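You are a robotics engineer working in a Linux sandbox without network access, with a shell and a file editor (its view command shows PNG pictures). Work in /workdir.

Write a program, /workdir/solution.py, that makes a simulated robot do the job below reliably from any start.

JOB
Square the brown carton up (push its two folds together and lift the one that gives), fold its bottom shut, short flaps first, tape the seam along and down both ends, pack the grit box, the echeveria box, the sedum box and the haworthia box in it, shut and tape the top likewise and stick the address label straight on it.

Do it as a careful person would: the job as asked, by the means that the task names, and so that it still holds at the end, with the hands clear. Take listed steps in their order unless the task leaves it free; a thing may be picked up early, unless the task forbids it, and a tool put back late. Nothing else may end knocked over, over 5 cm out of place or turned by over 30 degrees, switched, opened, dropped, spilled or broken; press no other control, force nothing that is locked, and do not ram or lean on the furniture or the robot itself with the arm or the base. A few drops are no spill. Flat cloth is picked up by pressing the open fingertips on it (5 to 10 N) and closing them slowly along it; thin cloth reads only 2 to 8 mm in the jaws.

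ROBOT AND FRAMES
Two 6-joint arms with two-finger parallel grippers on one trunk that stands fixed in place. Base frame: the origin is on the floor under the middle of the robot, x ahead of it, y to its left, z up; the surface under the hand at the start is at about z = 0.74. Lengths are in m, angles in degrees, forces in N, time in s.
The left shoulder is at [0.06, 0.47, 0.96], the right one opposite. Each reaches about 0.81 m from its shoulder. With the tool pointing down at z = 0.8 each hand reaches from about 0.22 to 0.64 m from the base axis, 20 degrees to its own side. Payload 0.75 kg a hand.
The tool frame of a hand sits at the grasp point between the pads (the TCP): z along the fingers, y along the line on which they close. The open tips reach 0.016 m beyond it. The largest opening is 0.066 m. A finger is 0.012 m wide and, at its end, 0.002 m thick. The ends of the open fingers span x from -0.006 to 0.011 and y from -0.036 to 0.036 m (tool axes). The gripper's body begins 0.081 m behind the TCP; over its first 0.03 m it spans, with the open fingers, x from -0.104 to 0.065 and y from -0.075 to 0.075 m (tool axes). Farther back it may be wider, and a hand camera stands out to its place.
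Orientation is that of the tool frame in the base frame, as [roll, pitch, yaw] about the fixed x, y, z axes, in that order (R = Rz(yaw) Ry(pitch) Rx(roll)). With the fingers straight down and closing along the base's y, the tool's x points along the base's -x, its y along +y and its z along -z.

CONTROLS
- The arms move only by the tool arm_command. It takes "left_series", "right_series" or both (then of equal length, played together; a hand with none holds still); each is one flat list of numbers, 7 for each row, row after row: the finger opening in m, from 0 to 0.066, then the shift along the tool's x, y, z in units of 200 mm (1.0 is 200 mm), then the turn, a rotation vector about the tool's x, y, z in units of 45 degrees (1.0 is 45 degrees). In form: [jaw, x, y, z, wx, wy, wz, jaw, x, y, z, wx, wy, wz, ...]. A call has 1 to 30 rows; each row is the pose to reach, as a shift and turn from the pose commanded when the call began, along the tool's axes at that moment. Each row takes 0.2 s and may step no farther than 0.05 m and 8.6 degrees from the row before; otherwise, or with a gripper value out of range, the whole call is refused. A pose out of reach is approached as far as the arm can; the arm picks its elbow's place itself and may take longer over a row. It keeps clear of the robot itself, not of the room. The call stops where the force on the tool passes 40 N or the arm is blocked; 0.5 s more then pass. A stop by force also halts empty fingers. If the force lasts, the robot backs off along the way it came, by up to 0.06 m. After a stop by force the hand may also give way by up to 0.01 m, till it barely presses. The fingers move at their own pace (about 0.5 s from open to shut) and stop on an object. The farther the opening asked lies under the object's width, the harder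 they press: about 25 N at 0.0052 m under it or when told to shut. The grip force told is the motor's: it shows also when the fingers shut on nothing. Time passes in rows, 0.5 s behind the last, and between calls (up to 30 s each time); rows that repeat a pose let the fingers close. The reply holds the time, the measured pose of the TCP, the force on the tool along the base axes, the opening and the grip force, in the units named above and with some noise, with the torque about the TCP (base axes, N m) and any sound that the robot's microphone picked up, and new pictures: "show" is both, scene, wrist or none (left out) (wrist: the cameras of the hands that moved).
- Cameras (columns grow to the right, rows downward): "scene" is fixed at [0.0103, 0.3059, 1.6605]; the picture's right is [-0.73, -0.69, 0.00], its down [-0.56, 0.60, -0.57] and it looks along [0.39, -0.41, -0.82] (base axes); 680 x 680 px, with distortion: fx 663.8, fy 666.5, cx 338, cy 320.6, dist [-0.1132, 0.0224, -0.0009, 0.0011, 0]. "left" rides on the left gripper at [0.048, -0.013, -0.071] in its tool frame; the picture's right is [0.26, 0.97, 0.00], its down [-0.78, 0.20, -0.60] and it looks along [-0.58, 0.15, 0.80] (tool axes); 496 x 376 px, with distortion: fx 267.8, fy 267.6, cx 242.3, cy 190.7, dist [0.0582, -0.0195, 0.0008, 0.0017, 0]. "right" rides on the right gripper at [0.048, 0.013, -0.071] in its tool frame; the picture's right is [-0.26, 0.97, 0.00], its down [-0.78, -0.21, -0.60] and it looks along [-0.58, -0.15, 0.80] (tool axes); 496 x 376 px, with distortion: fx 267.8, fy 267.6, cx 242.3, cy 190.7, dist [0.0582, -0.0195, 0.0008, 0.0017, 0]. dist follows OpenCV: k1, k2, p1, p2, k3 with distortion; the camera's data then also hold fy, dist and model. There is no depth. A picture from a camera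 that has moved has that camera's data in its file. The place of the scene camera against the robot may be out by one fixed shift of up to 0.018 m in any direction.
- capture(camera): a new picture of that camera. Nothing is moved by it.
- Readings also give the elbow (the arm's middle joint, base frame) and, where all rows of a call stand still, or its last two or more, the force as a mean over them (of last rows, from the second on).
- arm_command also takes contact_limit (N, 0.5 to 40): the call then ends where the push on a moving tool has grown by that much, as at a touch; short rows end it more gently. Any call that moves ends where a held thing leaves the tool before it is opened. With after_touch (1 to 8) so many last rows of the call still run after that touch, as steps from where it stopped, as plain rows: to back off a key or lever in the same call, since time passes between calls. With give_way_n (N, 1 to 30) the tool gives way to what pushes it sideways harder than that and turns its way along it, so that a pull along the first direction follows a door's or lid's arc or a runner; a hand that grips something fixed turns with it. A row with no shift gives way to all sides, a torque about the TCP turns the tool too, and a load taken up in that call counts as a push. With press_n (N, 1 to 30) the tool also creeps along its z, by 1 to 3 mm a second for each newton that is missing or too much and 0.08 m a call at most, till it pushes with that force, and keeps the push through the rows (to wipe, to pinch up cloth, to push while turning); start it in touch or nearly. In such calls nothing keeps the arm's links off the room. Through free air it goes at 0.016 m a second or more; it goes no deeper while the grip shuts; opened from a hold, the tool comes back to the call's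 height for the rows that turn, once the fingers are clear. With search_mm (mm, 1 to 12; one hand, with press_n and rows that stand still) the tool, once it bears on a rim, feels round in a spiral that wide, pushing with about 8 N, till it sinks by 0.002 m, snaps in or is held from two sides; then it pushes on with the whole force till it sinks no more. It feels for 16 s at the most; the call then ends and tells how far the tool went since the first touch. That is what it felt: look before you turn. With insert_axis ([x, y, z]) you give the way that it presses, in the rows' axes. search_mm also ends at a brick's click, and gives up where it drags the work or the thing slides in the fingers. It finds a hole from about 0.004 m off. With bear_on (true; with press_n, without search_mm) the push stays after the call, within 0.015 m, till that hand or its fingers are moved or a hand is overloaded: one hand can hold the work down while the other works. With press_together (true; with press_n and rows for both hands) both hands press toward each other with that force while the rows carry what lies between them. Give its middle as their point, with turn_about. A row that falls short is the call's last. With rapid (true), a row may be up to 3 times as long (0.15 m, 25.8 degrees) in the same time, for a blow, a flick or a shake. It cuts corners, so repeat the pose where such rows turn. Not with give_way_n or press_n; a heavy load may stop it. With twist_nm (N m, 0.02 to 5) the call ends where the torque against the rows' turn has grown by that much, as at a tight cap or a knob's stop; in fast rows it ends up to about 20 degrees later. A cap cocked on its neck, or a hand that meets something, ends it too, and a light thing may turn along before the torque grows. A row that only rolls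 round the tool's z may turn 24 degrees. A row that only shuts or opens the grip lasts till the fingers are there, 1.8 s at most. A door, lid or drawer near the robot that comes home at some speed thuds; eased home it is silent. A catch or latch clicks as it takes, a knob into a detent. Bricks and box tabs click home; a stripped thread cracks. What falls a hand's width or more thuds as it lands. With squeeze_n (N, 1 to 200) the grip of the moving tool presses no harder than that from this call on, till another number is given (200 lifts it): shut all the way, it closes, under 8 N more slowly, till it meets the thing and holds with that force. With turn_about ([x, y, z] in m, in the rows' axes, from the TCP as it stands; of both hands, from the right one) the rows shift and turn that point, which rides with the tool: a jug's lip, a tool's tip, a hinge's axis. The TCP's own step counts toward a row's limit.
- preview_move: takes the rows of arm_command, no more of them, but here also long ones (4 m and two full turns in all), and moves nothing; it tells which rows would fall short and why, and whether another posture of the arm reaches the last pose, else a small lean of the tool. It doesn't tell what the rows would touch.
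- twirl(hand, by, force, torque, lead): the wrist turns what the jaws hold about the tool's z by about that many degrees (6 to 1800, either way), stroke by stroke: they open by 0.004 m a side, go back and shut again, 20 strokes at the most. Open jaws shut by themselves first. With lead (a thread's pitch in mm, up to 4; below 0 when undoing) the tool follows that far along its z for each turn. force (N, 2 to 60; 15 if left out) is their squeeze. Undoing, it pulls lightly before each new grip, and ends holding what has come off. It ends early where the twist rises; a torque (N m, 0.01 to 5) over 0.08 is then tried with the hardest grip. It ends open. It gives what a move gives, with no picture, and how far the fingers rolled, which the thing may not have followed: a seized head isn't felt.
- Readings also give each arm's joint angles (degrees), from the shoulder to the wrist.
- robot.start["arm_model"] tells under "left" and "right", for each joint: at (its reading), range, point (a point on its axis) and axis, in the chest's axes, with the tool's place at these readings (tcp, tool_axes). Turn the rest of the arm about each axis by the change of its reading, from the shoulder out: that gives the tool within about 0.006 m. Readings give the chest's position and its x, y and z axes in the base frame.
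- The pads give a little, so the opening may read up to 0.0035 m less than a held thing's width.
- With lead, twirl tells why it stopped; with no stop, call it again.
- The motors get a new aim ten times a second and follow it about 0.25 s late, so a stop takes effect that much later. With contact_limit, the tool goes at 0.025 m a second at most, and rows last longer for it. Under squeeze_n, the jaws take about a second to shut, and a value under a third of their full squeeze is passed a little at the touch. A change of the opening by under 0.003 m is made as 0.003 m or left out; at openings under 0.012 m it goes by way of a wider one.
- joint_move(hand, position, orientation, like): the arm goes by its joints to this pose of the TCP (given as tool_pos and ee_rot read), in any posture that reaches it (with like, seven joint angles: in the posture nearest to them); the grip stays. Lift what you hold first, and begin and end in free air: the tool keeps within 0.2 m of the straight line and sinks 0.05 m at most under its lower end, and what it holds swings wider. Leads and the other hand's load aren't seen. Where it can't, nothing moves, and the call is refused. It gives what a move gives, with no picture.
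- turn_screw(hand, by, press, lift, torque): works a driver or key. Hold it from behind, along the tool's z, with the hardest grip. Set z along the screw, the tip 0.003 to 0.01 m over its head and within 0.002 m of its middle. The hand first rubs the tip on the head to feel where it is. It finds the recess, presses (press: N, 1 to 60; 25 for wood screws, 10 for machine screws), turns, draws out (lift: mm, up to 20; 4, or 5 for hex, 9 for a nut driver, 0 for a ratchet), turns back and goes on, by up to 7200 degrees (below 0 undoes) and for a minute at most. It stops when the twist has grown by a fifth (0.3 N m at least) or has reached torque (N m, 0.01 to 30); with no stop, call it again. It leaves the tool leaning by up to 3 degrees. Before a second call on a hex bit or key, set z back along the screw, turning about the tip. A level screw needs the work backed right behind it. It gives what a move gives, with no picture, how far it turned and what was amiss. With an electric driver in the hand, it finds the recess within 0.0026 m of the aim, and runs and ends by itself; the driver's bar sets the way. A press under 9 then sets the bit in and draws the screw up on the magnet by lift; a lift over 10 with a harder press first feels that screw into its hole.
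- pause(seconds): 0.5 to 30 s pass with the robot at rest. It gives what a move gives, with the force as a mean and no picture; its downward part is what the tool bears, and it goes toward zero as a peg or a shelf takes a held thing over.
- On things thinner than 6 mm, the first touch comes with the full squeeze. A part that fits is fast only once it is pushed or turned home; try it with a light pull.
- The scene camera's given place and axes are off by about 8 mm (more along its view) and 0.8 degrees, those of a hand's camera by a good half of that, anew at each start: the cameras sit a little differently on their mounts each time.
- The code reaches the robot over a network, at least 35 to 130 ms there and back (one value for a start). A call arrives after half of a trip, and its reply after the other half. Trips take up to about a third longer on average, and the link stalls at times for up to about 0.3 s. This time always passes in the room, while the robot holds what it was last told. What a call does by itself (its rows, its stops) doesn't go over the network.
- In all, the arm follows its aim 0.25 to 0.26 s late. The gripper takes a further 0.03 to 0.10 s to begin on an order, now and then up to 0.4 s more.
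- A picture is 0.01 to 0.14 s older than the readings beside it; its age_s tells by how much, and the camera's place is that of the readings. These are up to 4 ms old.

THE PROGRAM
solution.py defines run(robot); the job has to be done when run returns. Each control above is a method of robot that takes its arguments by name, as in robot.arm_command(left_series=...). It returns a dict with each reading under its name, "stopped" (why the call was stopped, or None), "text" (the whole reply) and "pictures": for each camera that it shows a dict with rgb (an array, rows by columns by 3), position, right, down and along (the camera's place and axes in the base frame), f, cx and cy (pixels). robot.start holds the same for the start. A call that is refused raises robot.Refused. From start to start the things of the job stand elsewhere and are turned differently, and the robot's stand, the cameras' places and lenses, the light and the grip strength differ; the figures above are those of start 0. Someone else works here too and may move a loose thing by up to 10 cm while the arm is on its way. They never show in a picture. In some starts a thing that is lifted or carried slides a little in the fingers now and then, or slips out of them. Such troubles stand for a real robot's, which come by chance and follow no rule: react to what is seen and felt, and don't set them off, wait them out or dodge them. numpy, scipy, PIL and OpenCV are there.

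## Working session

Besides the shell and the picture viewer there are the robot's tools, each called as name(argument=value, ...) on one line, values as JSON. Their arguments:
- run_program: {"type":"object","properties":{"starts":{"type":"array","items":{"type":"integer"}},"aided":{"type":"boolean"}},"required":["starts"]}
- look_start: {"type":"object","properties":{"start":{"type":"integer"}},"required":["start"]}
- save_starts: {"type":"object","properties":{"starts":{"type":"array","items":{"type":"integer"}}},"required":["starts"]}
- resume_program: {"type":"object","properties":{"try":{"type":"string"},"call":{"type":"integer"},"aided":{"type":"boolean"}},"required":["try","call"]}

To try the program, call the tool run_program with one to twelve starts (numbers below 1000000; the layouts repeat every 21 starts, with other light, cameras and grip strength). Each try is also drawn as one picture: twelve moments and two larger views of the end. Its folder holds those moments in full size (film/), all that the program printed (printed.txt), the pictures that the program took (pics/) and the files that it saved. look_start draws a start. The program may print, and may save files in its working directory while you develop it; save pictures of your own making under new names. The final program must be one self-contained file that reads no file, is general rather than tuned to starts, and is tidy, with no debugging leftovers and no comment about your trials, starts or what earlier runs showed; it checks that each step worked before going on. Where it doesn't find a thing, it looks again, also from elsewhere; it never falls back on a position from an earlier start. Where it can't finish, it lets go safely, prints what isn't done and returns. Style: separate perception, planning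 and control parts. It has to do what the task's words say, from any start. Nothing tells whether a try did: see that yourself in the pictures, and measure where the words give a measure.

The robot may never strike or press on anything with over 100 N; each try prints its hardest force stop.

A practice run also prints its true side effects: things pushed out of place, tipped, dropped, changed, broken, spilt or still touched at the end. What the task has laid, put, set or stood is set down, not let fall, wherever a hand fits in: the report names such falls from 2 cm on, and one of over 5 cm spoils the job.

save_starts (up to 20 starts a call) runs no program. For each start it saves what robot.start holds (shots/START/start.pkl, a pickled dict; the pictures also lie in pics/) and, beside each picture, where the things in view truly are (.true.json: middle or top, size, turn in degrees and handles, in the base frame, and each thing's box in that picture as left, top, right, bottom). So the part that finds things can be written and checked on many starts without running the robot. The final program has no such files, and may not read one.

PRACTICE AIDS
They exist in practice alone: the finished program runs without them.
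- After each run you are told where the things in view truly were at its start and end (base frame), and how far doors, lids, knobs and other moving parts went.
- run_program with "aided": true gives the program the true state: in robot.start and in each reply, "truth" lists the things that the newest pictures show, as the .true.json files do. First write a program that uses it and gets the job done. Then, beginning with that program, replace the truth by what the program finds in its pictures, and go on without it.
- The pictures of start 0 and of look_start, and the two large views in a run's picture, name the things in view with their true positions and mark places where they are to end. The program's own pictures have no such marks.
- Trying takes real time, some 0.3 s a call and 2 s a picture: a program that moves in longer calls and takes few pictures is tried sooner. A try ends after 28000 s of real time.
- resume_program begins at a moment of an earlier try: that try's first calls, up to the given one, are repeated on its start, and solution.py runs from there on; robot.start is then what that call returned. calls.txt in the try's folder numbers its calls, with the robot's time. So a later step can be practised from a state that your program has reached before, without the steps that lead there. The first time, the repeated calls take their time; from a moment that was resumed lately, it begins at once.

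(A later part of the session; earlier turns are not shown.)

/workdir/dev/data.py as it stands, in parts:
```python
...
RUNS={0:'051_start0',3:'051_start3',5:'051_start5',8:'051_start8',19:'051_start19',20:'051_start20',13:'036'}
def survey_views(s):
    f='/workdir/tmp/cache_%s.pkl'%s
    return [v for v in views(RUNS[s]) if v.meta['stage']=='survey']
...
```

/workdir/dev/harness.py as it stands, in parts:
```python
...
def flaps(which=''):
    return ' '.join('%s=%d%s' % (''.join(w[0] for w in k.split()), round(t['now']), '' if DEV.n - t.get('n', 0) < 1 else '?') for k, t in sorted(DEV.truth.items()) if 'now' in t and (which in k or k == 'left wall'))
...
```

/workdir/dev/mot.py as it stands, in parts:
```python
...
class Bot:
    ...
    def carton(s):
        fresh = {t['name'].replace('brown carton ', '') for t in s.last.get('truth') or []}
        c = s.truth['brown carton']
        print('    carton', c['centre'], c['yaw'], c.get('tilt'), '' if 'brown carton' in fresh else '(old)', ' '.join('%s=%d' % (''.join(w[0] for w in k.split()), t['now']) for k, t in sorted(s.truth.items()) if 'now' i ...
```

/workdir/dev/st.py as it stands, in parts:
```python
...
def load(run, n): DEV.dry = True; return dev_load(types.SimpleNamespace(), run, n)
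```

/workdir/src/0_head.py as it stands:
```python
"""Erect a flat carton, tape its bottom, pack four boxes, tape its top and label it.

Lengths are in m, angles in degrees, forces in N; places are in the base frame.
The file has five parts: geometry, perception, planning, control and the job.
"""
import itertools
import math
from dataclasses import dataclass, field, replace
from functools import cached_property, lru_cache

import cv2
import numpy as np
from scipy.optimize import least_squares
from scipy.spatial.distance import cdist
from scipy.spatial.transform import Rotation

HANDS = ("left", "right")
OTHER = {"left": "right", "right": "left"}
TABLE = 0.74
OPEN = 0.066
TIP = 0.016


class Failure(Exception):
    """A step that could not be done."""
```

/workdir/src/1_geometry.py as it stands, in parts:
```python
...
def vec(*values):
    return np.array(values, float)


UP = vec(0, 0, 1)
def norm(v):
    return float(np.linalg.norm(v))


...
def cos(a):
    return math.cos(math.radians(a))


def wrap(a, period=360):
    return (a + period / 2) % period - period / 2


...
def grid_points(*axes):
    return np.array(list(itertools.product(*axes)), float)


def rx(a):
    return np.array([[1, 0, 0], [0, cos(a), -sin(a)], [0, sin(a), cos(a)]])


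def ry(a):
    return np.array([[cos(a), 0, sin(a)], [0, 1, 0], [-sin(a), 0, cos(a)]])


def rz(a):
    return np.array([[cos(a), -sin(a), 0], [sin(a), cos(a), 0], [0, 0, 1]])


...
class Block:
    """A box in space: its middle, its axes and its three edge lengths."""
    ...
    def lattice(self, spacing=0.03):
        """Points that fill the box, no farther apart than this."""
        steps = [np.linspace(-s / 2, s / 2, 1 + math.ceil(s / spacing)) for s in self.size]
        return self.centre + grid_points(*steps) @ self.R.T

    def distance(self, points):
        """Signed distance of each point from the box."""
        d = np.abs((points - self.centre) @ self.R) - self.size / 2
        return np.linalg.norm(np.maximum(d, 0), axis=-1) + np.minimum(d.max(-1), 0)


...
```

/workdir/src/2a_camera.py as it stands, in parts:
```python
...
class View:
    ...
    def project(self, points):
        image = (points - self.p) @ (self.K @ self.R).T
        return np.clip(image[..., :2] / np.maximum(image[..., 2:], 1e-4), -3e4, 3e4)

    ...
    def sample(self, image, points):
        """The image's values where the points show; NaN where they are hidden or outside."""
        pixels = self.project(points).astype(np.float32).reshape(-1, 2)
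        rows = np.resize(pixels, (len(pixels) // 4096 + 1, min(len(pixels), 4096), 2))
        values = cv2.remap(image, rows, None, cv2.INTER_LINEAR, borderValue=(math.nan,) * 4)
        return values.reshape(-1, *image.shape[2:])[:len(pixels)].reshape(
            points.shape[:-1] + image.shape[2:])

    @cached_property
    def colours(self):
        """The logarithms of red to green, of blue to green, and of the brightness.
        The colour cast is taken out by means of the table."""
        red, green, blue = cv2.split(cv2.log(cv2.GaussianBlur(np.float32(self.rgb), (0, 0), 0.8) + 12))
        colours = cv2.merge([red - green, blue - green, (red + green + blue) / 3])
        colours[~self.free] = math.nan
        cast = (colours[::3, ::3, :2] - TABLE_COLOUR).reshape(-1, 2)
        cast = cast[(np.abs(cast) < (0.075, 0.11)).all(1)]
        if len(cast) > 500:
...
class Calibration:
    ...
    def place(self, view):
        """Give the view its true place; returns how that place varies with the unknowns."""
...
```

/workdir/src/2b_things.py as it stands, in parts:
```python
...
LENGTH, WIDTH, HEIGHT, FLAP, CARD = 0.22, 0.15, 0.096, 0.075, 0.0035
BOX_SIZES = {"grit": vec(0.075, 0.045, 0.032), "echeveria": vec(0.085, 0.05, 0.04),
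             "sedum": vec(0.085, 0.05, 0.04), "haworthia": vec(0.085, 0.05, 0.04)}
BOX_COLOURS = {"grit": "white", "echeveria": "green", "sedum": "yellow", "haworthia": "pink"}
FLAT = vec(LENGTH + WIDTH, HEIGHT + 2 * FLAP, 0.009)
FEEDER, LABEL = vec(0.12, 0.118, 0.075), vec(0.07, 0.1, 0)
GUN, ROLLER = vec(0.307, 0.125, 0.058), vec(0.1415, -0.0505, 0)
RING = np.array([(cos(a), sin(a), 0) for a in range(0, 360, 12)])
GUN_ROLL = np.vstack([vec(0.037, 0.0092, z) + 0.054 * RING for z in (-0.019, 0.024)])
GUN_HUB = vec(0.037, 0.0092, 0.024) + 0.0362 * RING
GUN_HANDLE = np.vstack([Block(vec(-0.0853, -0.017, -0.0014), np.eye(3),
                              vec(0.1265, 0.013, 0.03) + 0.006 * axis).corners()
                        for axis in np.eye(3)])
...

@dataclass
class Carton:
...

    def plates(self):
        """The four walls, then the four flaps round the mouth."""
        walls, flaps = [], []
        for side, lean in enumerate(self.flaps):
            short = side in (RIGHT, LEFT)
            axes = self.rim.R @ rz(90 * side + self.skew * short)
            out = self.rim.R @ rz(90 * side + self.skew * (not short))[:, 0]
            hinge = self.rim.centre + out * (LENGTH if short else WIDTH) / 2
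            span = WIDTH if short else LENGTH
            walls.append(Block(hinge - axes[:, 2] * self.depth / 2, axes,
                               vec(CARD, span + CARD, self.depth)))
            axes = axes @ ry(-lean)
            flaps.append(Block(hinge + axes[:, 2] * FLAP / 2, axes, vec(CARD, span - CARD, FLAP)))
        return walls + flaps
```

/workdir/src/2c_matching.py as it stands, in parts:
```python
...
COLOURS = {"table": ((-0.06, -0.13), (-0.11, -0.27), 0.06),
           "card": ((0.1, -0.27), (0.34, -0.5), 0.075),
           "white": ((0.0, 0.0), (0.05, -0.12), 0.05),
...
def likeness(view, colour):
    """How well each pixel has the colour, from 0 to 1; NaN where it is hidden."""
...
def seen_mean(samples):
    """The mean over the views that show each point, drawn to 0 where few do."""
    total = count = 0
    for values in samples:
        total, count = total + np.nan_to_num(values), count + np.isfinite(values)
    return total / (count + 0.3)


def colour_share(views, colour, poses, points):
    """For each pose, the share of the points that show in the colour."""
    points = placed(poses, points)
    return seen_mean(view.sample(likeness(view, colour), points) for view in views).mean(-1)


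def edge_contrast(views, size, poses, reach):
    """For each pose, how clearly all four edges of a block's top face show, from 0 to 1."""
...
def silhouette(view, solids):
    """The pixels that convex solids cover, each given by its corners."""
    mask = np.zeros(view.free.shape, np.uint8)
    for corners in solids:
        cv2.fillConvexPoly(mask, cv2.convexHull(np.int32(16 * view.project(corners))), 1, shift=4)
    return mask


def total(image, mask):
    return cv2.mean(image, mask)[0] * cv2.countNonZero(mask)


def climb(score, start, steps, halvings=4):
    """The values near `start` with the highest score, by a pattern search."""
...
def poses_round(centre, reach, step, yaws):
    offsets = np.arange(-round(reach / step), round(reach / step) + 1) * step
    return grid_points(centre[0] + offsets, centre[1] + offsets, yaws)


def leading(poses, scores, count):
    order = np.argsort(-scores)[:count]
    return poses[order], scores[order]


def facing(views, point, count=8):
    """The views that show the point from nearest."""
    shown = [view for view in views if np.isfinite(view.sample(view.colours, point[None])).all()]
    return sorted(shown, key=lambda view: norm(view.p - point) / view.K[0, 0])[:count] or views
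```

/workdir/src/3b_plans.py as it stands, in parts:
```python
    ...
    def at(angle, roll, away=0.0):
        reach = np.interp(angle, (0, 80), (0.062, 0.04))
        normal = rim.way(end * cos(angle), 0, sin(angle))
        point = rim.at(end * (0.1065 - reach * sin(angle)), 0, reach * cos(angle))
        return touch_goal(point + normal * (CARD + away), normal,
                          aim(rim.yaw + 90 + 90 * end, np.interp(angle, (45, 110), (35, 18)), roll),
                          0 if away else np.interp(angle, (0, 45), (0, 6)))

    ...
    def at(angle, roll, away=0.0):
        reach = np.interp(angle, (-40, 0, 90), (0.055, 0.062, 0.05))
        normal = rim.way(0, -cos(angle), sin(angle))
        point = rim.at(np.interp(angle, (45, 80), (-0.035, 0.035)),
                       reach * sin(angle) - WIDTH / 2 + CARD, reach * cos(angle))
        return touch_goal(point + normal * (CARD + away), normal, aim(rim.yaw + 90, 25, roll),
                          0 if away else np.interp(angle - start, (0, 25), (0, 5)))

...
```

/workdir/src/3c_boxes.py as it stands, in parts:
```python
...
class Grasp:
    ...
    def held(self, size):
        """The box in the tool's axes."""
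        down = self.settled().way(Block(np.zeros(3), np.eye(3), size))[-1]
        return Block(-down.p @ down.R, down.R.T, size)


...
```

View /workdir/tmp/m.png

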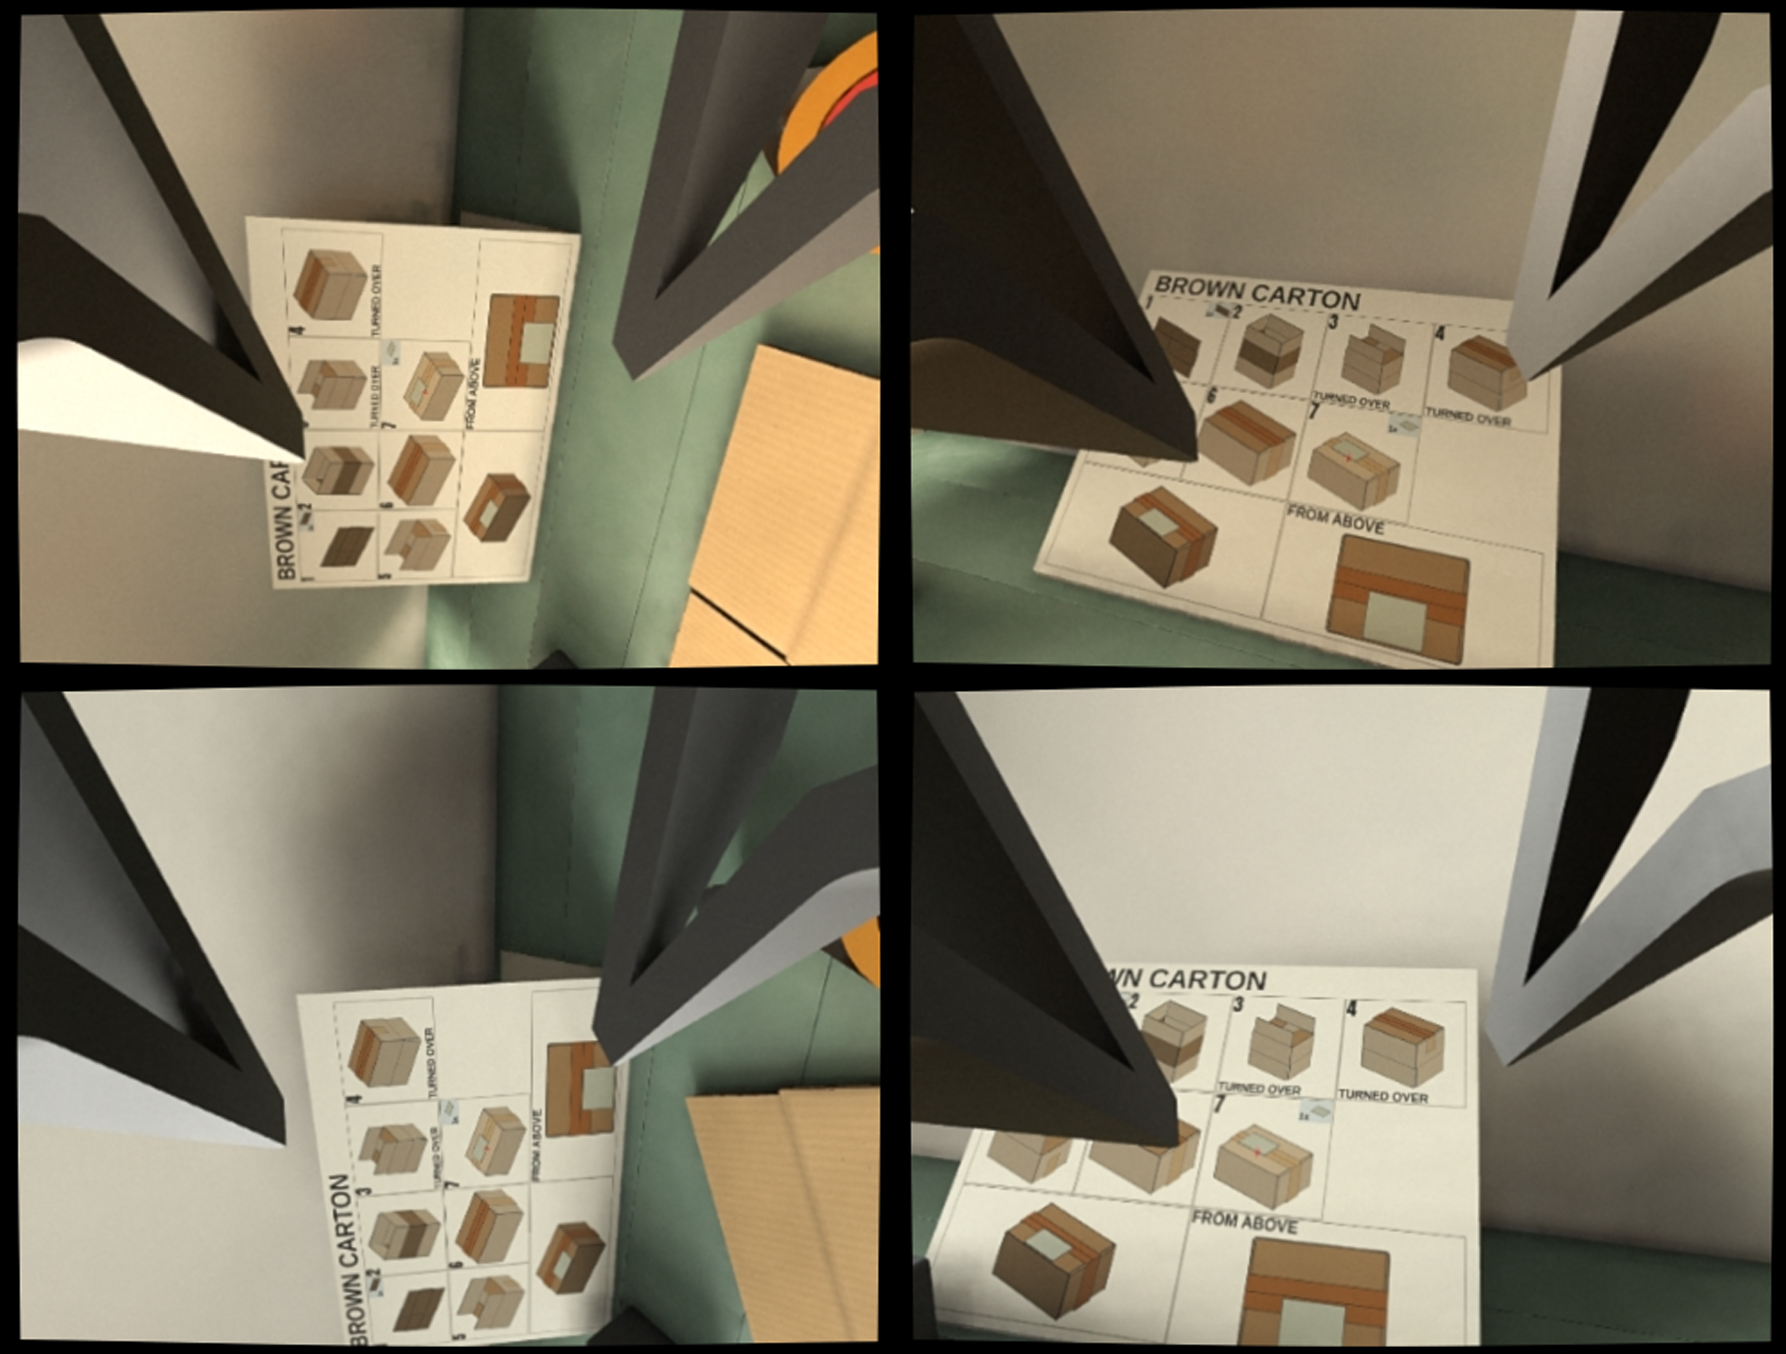

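```bash
cd /workdir; mkdir -p old; cp -r src old/src_ctx4; cp dev/harness.py dev/cheat.py old/; python3 - <<'E'
s=open('src/2b_things.py').read()
a=s.index('@dataclass')
s=s[:a]+'''def standing_at(pose, size):
    """The block that stands on the table at a pose of x, y and yaw."""
    return Block(vec(pose[0], pose[1], TABLE + size[2] / 2), rz(pose[2]), size)


def pose_of(block):
    return vec(block.centre[0], block.centre[1], block.yaw)


def is_near(a, b, shift, turn):
    return norm(a[:2] - b[:2]) < shift and abs(wrap(a[2] - b[2])) < turn


def feeder_of(label):
    return standing_at((*label.at(0, 0.0335, 0)[:2], label.yaw), FEEDER)


def gun_blocks(gun):
    """The gun's handle, nose and roll."""
    parts = [((-0.085, -0.017), 0, (0.137, 0.022)), ((0.09, -0.035), 0, (0.13, 0.055))]
    parts += [((0.037, 0.009), turn, (0.106, 0.03)) for turn in range(0, 180, 30)]
    return [Block(gun.at(*at, 0), gun.R @ rz(turn), vec(*size, GUN[2])) for at, turn, size in parts]


@dataclass(frozen=True)
class Carton:
    """The opened carton: "lying" with a mouth toward the robot, "bottom up" or "upright"."""
    stance: str
    pose: np.ndarray                    # x, y and yaw of its middle
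    skew: float = 0.0                   # how far its end walls are from square
    flaps: tuple = (0, 0, 0, 0)         # how far each flap round the mouth leans in

    @property
    def depth(self):
        return HEIGHT + (0.004 if self.stance == "upright" else FLAP)

    @cached_property
    def rim(self):
        """The middle of the mouth, with x along the long walls and z out of the mouth."""
        x, y, yaw = self.pose
        if self.stance != "lying":
            return Block(vec(x, y, TABLE + self.depth), rz(yaw), np.zeros(3))
        R = rz(yaw) @ rx(90)
        middle = vec(x, y, TABLE + 0.003 + WIDTH / 2 * cos(self.skew))
        return Block(middle + R[:, 2] * HEIGHT / 2, R, np.zeros(3))

    def with_flaps(self, angles):
        return replace(self, flaps=tuple(angles.get(side, self.flaps[side]) for side in range(4)))

'''+s[s.index('    def plates(self):'):]
open('src/2b_things.py','w').write(s)

s=open('src/2a_camera.py').read()
s=s.replace('''    @cached_property
    def colours''','''    def without(self, hidden):
        """A copy in which these pixels count as hidden."""
        view = copy.copy(self)
        view.free, view.maps = self.free & ~hidden, {}
        view.colours = np.where(view.free[..., None], self.colours, np.float32("nan"))
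        return view

    @cached_property
    def colours''')
open('src/2a_camera.py','w').write(s)
s=open('src/0_head.py').read().replace("import itertools","import copy\nimport itertools").replace("from scipy.optimize import least_squares\n",""); open('src/0_head.py','w').write(s)

s=open('src/2c_matching.py').read()
s=s.replace('''    for corners in solids:
        cv2.fillConvexPoly(mask, cv2.convexHull(np.int32(16 * view.project(corners))), 1, shift=4)
''','''    for corners in solids:
        depth = ((corners - view.p) @ view.R[2] - 0.015)[:, None]
        ahead = depth[:, 0] > 0
        if ahead.any():
            if not ahead.all():
                a, b, da, db = corners[ahead, None], corners[~ahead], depth[ahead, None], depth[~ahead]
                corners = np.vstack([a[:, 0], *(a + (b - a) * da / (da - db))])
            cv2.fillConvexPoly(mask, cv2.convexHull(np.int32(16 * view.project(corners))), 1, shift=4)
''').replace('"card": ((0.1, -0.27), (0.34, -0.5), 0.075)','"card": ((0.06, -0.27), (0.34, -0.5), 0.08)')
open('src/2c_matching.py','w').write(s)
E
cat > src/2d_finding.py <<'E'
# ----------------------------------------------------------------------------
# Perception: finding the things
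#
# Each finder returns the thing and its sureness, which is over 1 where it truly shows.
# ----------------------------------------------------------------------------

def find_table(views):
    """The table, by its near, left and right edges."""
    def edge(steps, points):
        shown = seen_mean(view.sample(likeness(view, "table"), points) for view in views)
        return steps[np.argmax(np.cumsum(np.percentile(shown, 70, axis=1) - 0.35))]

    xs, ys = np.arange(0.4, 0.15, -0.005), np.arange(0.2, 0.9, 0.005)
    near = edge(xs, grid_points(xs, np.linspace(-0.6, 0.3, 60), [TABLE]).reshape(len(xs), -1, 3))
    left, right = (side * edge(ys, grid_points(side * ys, np.linspace(0.36, 0.66, 30), [TABLE])
                               [:, [1, 0, 2]].reshape(len(ys), -1, 3)) for side in (1, -1))
    return Block(vec(near + 0.35, (left + right) / 2, TABLE - 0.5), np.eye(3),
                 vec(0.7, left - right, 1))


def fit_top(views, size, poses, weights=1.0):
    """The pose near one of these at which a block's top face shows best, and its contrast."""
    pose = poses[np.argmax(edge_contrast(views, size, poses, 0.005) * weights)]
    for reach in (0.003, 0.0015):
        pose = climb(lambda pose: edge_contrast(views, size, pose, reach)[0], pose,
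                     (reach, reach, 1000 * reach), 2)
    return pose, edge_contrast(views, size, pose, 0.003)[0]


def find_box(views, poses, colour, size):
    inside = Block(size[2] * 0.6 * UP, np.eye(3), size * vec(0.75, 0.6, 0.5)).lattice(0.03)
    poses, shares = leading(poses, colour_share(views, colour, poses, inside), 2500)
    if len(views) > 8:
        views = facing(views, standing_at(poses[0], size).centre)
    pose, contrast = fit_top(views, size, poses, shares + 0.3)
    share = colour_share(views, colour, pose, inside)[0]
    return standing_at(pose, size), contrast / 0.42 * (0.85 + min(share, 0.4))


def find_label(views, poses, height):
    """The white label at this height; on its dark feeder, its y points away from its free end."""
    white = grid_points((-0.027, 0.027), (-0.044, -0.01, 0.025), [height])
    dark = grid_points((-0.048, 0.048), (0, 0.035, 0.07), [height])
    shares = colour_share(views, "white", poses, white) - sum(
        colour_share(views, colour, poses, dark) for colour in ("white", "table"))
    poses, shares = leading(poses, shares, 1500)
    views = facing(views, vec(*poses[0][:2], TABLE + height))
    pose, contrast = fit_top(views, vec(*LABEL[:2], height), poses, np.maximum(shares, 0) + 0.1)
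    return Block(vec(*pose[:2], TABLE + height), rz(pose[2]), LABEL), contrast / 0.42


def fit_card(views, model, starts, steps):
    """The values, near one of the starts, for which the model's blocks best cover the card."""
    evidence = [np.nan_to_num(1.3 * likeness(view, "card") - 0.7 * likeness(view, "table") - 0.3)
                for view in views]

    def masks(values):
        solids = [block.corners() for block in model(values)]
        return [silhouette(view, solids) for view in views]

    def score(values):
        return sum(map(total, evidence, masks(values)))

    values = climb(score, max(starts, key=score), steps)
    area = sum(np.count_nonzero(mask & view.free) for mask, view in zip(masks(values), views))
    return values, score(values) / (0.6 * area + 1000)


def find_flat(views, poses):
    inside = grid_points(np.linspace(-0.17, 0.17, 5), np.linspace(-0.11, 0.11, 4), [FLAT[2]])
    starts = leading(poses, colour_share(views, "card", poses, inside), 20)[0]
    pose, sureness = fit_card(facing(views, vec(*starts[0][:2], TABLE)),
                              lambda pose: [standing_at(pose, FLAT)], starts, (0.008, 0.008, 3))
    return standing_at((*pose[:2], wrap(pose[2] + 80, 180) - 80), FLAT), sureness


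def find_carton(views, carton, free_flaps=(), rigid=False):
    """The opened carton, within a hand's width of where it is thought to be."""
    def shaped(values):
        changed = replace(carton, pose=values[:3], skew=carton.skew if rigid else values[3])
        return changed.with_flaps(dict(zip(free_flaps, np.minimum(values[4:], 90))))

    centred = replace(carton, pose=np.zeros(3)).plates()
    inside = np.vstack([plate.lattice(0.12) for plate in centred]) * vec(0.9, 0.9, 1) - TABLE * UP
    poses = poses_round(carton.pose, 0.12, 0.015, carton.pose[2] + np.arange(-30, 31, 10))
    poses = [carton.pose, *leading(poses, colour_share(views, "card", poses, inside), 20)[0]]
    shape = [] if rigid else [carton.skew] + [carton.flaps[side] for side in free_flaps]
    values, sureness = fit_card(views, lambda values: shaped(values).plates(),
                                [np.r_[pose, shape] for pose in poses],
                                [0.006, 0.006, 3, 4, 8, 8, 8, 8][:3 + len(shape)])
    return shaped(values), sureness


def fit_gun(views, model, start, steps):
    """The gun of the model whose red and orange parts best cover such pixels."""
    evidence = [[np.nan_to_num(likeness(view, colour) - 0.4) for colour in ("red", "orange")]
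                for view in views]

    def masks(gun, view):
        roll, hub, handle = (gun.centre + part @ gun.R.T for part in (GUN_ROLL, GUN_HUB, GUN_HANDLE))
        red = silhouette(view, [handle, hub] if (view.p - hub[0]) @ gun.R[:, 2] > 0 else [handle])
        return red, cv2.subtract(silhouette(view, [roll]), red)

    def score(gun):
        return sum(sum(map(total, images, masks(gun, view))) for images, view in zip(evidence, views))

    gun = model(climb(lambda values: score(model(values)), start, steps))
    area = sum(np.count_nonzero(sum(masks(gun, view)) & view.free) for view in views)
    return gun, score(gun) / (0.25 * area + 200)


def find_gun(views, poses):
    red = np.vstack([grid_points(np.linspace(-0.145, -0.045, 5), [-0.017], [0.04]),
                     vec(0.037, 0.009, 0.053) + 0.026 * RING[::6]])
    start = poses[np.argmax(colour_share(views, "red", poses, red))]
    return fit_gun(facing(views, vec(*start[:2], TABLE + GUN[2]), 4),
                   lambda pose: standing_at(pose, GUN), start, (0.006, 0.006, 4))


def find_held_gun(view, tool, held):
    """The gun in the tool's axes; between flat fingers it can only shift, and droop."""
    def model(values):
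        R = held.R @ ry(values[3])
        centre = held.at(*GUN_GRIP) + R @ (values[:3] - GUN_GRIP)
        return Block(tool.p + tool.R @ centre, tool.R @ R, GUN)

    gun, sureness = fit_gun([view], model, np.zeros(4), (0.004, 0.002, 0.003, 3))
    return Block((gun.centre - tool.p) @ tool.R, tool.R.T @ gun.R, GUN), sureness


class Scene:
    """What is known of the table and of the things on it."""
    GRIDS = {"flat": (0.015, 180, 7.5), "gun": (0.012, 360, 7.5), "label": (0.008, 360, 10)}

    def __init__(self):
        self.table = None
        self.things = {}
        self.carton = None

    def blocks(self, *without):
        blocks = [block for name, block in self.things.items() if name not in without]
        if "label" in self.things and "feeder" not in without:
            blocks.append(feeder_of(self.things["label"]))
        if self.carton and "carton" not in without:
            blocks += self.carton.plates()
        return blocks

    def search(self, name, views, poses):
        if name == "flat":
            return find_flat(views, poses)
        if name == "gun":
            return find_gun(views, poses)
        if name == "label":
            return find_label(views, poses, FEEDER[2])
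        size = self.things[name].size if name in self.things else BOX_SIZES[name]
        return find_box(views, poses, BOX_COLOURS[name], size)

    def find(self, name, views, reach=None):
        """Search the free table for a thing, or only so far round its last place."""
        step, period, turn = self.GRIDS.get(name, (0.008, 180, 15))
        centre = self.things[name].centre if reach else vec(0.5, -0.15)
        places = poses_round(centre, reach or 0.68, step, [TABLE - 0.1])
        places = places[(self.table.distance(places) < 0) & (places[:, 0] < 0.72)]
        for block in self.blocks(name, "feeder" if name == "label" else name):
            places = places[block.distance(places * vec(1, 1, 0) + block.centre[2] * UP) > 0.012]
        yaws = np.arange(0, period, turn)
        poses = np.c_[np.repeat(places[:, :2], len(yaws), 0), np.tile(yaws, len(places))]
        block, sureness = self.search(name, views, poses) if len(poses) else (None, 0)
        if sureness > 1:
            self.things[name] = block
        return sureness > 1

    def refit(self, name, views):
        """The thing close to its known place, and its sureness."""
        known = self.things[name]
        return self.search(name, views, poses_round(known.centre, 0.012, 0.004,
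                                                    known.yaw + np.arange(-12, 13, 6)))

    def uncluttered(self, views):
        """The views without the carton, which may hide other things."""
        solids = [plate.corners() for plate in self.carton.plates()] if self.carton else []
        return [view.without(silhouette(view, solids) > 0) for view in views]

    def update(self, views):
        """Search anew for what no longer shows where it was."""
        views = self.uncluttered(views)
        for name, known in self.things.items():
            shown = sum(np.isfinite(view.sample(view.colours, known.corners())[:, 0]) for view in views)
            if shown.min() > 0 and name != "flat":
                block, sureness = self.refit(name, views)
                if sureness < 1:
                    self.find(name, views, 0.13)
                elif not is_near(pose_of(block), pose_of(known), 0.005, 5):
                    self.things[name] = block
E
python3 - <<'E'
s=open('/workdir/src/2b_things.py').read()
s=s.replace("GUN, ROLLER = vec(0.307, 0.125, 0.058), vec(0.1415, -0.0505, 0)","GUN, ROLLER, GUN_GRIP = vec(0.307, 0.125, 0.058), vec(0.1415, -0.0505, 0), vec(-0.046, -0.017, -0.002)")
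open('/workdir/src/2b_things.py','w').write(s)
E
cat > tmp/a.py <<'E'
from data import *
import time
G=pickle.load(open('/workdir/tmp/gauged.pkl','rb')); rng=np.random.default_rng(0)
for s in RUNS:
    V=survey_views(s); th={k:Block(*b) for k,b in G[s].items()}; S=Scene(); t0=time.time(); S.table=find_table(V)
    ok=[S.find(k,V) for k in ('flat','gun','label','sedum','haworthia','echeveria','grit')]
    print(s,all(ok),'%.0fs'%(time.time()-t0),max(round(1000*norm(S.things[k].centre-th[k].centre),1) for k in S.things),*['%s %.2f'%(k[:4],S.refit(k,V)[1]) for k in S.things])
    for k in ('label','sedum','haworthia','echeveria','grit','gun'):
        o=[]; w=[]
        for v in V:
            if np.isfinite(v.sample(v.colours,th[k].corners())).all():
                b,su=S.refit(k,[v]); o.append((su,1000*norm(b.centre-th[k].centre)))
                keep=S.things[k]; a=rng.uniform(0,360); S.things[k]=replace(keep,centre=keep.centre+rng.uniform(.025,.1)*rz(a)[:,0]); w.append(S.refit(k,[v])[1]); S.things[k]=keep
        o=np.array(o).reshape(-1,2)
        if len(o): print('    %s n=%d sure %s err %s | wrong %s'%(k[:4],len(o),np.percentile(o[:,0],[0,20,50]).round(2),np.percentile(o[:,1],[50,80,100]).round(1),np.percentile(w,[50,80,100]).round(2)))
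E
time ./py tmp/a.py
```

```text
0 True 14s 1.3 flat 1.63 gun 1.88 labe 1.60 sedu 1.90 hawo 1.82 eche 1.55 grit 1.68
    labe n=4 sure [1.28 1.29 1.3 ] err [2.1 4.1 5.1] | wrong [0.54 0.88 1.3 ]
    sedu n=6 sure [0.97 1.35 1.52] err [0.7 0.8 2.1] | wrong [0.83 1.04 1.66]
    hawo n=9 sure [1.28 1.31 1.36] err [0.5 0.9 2.9] | wrong [0.59 0.89 1.13]
    eche n=6 sure [1.09 1.24 1.26] err [1.8 3.  4.8] | wrong [0.55 0.62 0.79]
    grit n=9 sure [1.15 1.19 1.24] err [ 1.1  4.9 13.6] | wrong [0.48 1.14 1.24]
    gun n=2 sure [1.62 1.63 1.65] err [4.3 4.4 4.5] | wrong [1.65 1.67 1.68]
3 True 15s 1.8 flat 1.61 gun 1.66 labe 1.64 sedu 1.85 hawo 1.63 eche 1.78 grit 1.66
    labe n=5 sure [1.25 1.25 1.26] err [1.7 2.4 4.6] | wrong [0.65 0.7  0.7 ]
    sedu n=9 sure [1.26 1.52 1.58] err [1.1 1.2 2.2] | wrong [0.48 0.62 1.  ]
    hawo n=8 sure [1.12 1.31 1.42] err [1.3 2.  4.2] | wrong [0.64 0.92 1.43]
    eche n=8 sure [1.05 1.45 1.56] err [0.6 2.2 6.2] | wrong [0.77 0.86 1.03]
    grit n=9 sure [1.15 1.2  1.33] err [1.1 1.7 2. ] | wrong [0.59 0.64 0.88]
5 True 14s 13.0 flat 1.63 gun 1.44 labe 1.53 sedu 1.29 hawo 1.87 eche 1.52 grit 1.52
    labe n=6 sure [1.11 1.15 1.24] err [2.4 3.2 3.4] | wrong [0.54 0.58 0.82]
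    sedu n=9 sure [0.73 0.86 1.06] err [ 2.3 13.4 14.2] | wrong [0.38 0.46 0.61]
    hawo n=7 sure [1.37 1.46 1.53] err [1.7 2.2 2.3] | wrong [0.66 0.98 1.37]
    eche n=6 sure [0.97 1.04 1.14] err [ 2.2  2.7 16.7] | wrong [0.58 0.88 0.9 ]
    grit n=9 sure [1.13 1.19 1.25] err [2.3 3.3 4.3] | wrong [0.45 0.57 0.86]
8 False 14s 2.9 flat 1.59 gun 1.64 labe 1.50 hawo 1.47 eche 1.72 grit 1.49
    labe n=4 sure [1.09 1.17 1.23] err [1.2 1.7 1.9] | wrong [0.5  0.76 1.09]Traceback (most recent call last):
  File "/workdir/tmp/a.py", line 12, in <module>
    b,su=S.refit(k,[v]); o.append((su,1000*norm(b.centre-th[k].centre)))
         ~~~~~~~^^^^^^^
  File "all_src", line 820, in refit
KeyError: 'sedum'

real	1m13.694s
user	1m9.881s
sys	0m3.201s
```

```bash
cd /workdir; ls; ls src dev tmp; wc -l src/*.py dev/*.py
```

```text
dev
go
old
pics
py
runs
shots
solution.py
src
start0
tmp
dev:
__pycache__
ba.py
base0.py
build.py
cam.py
cheat.py
chk.py
collect.py
crop.py
data.py
dry.py
fitmodel.py
harness.py
hdr.py
kin.py
lay.py
lib.py
mont.py
mot.py
old_ops.py
ops.py
plan_view.py
st.py
vw.py

src:
0_head.py
1_geometry.py
2a_camera.py
2b_things.py
2c_matching.py
2d_finding.py
3a_body.py
3b_plans.py
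3c_boxes.py
4_control.py
5_job.py

tmp:
a.png
a.py
b.png
c.png
c.py
c2.py
cal13.pkl
design.py
e.py
gauged.pkl
k.py
m.png
masks.png
ops.py
t.py
t1.py
    25 src/0_head.py
   194 src/1_geometry.py
   213 src/2a_camera.py
    83 src/2b_things.py
   120 src/2c_matching.py
   194 src/2d_finding.py
   190 src/3a_body.py
   257 src/3b_plans.py
   102 src/3c_boxes.py
   238 src/4_control.py
   297 src/5_job.py
    76 dev/ba.py
    37 dev/base0.py
     6 dev/build.py
    26 dev/cam.py
    53 dev/cheat.py
    33 dev/chk.py
    33 dev/collect.py
    12 dev/crop.py
    26 dev/data.py
    38 dev/dry.py
    49 dev/fitmodel.py
    70 dev/harness.py
     3 dev/hdr.py
    80 dev/kin.py
     9 dev/lay.py
     4 dev/lib.py
    15 dev/mont.py
    80 dev/mot.py
    95 dev/old_ops.py
    36 dev/ops.py
    27 dev/plan_view.py
     5 dev/st.py
    26 dev/vw.py
  2752 total
```

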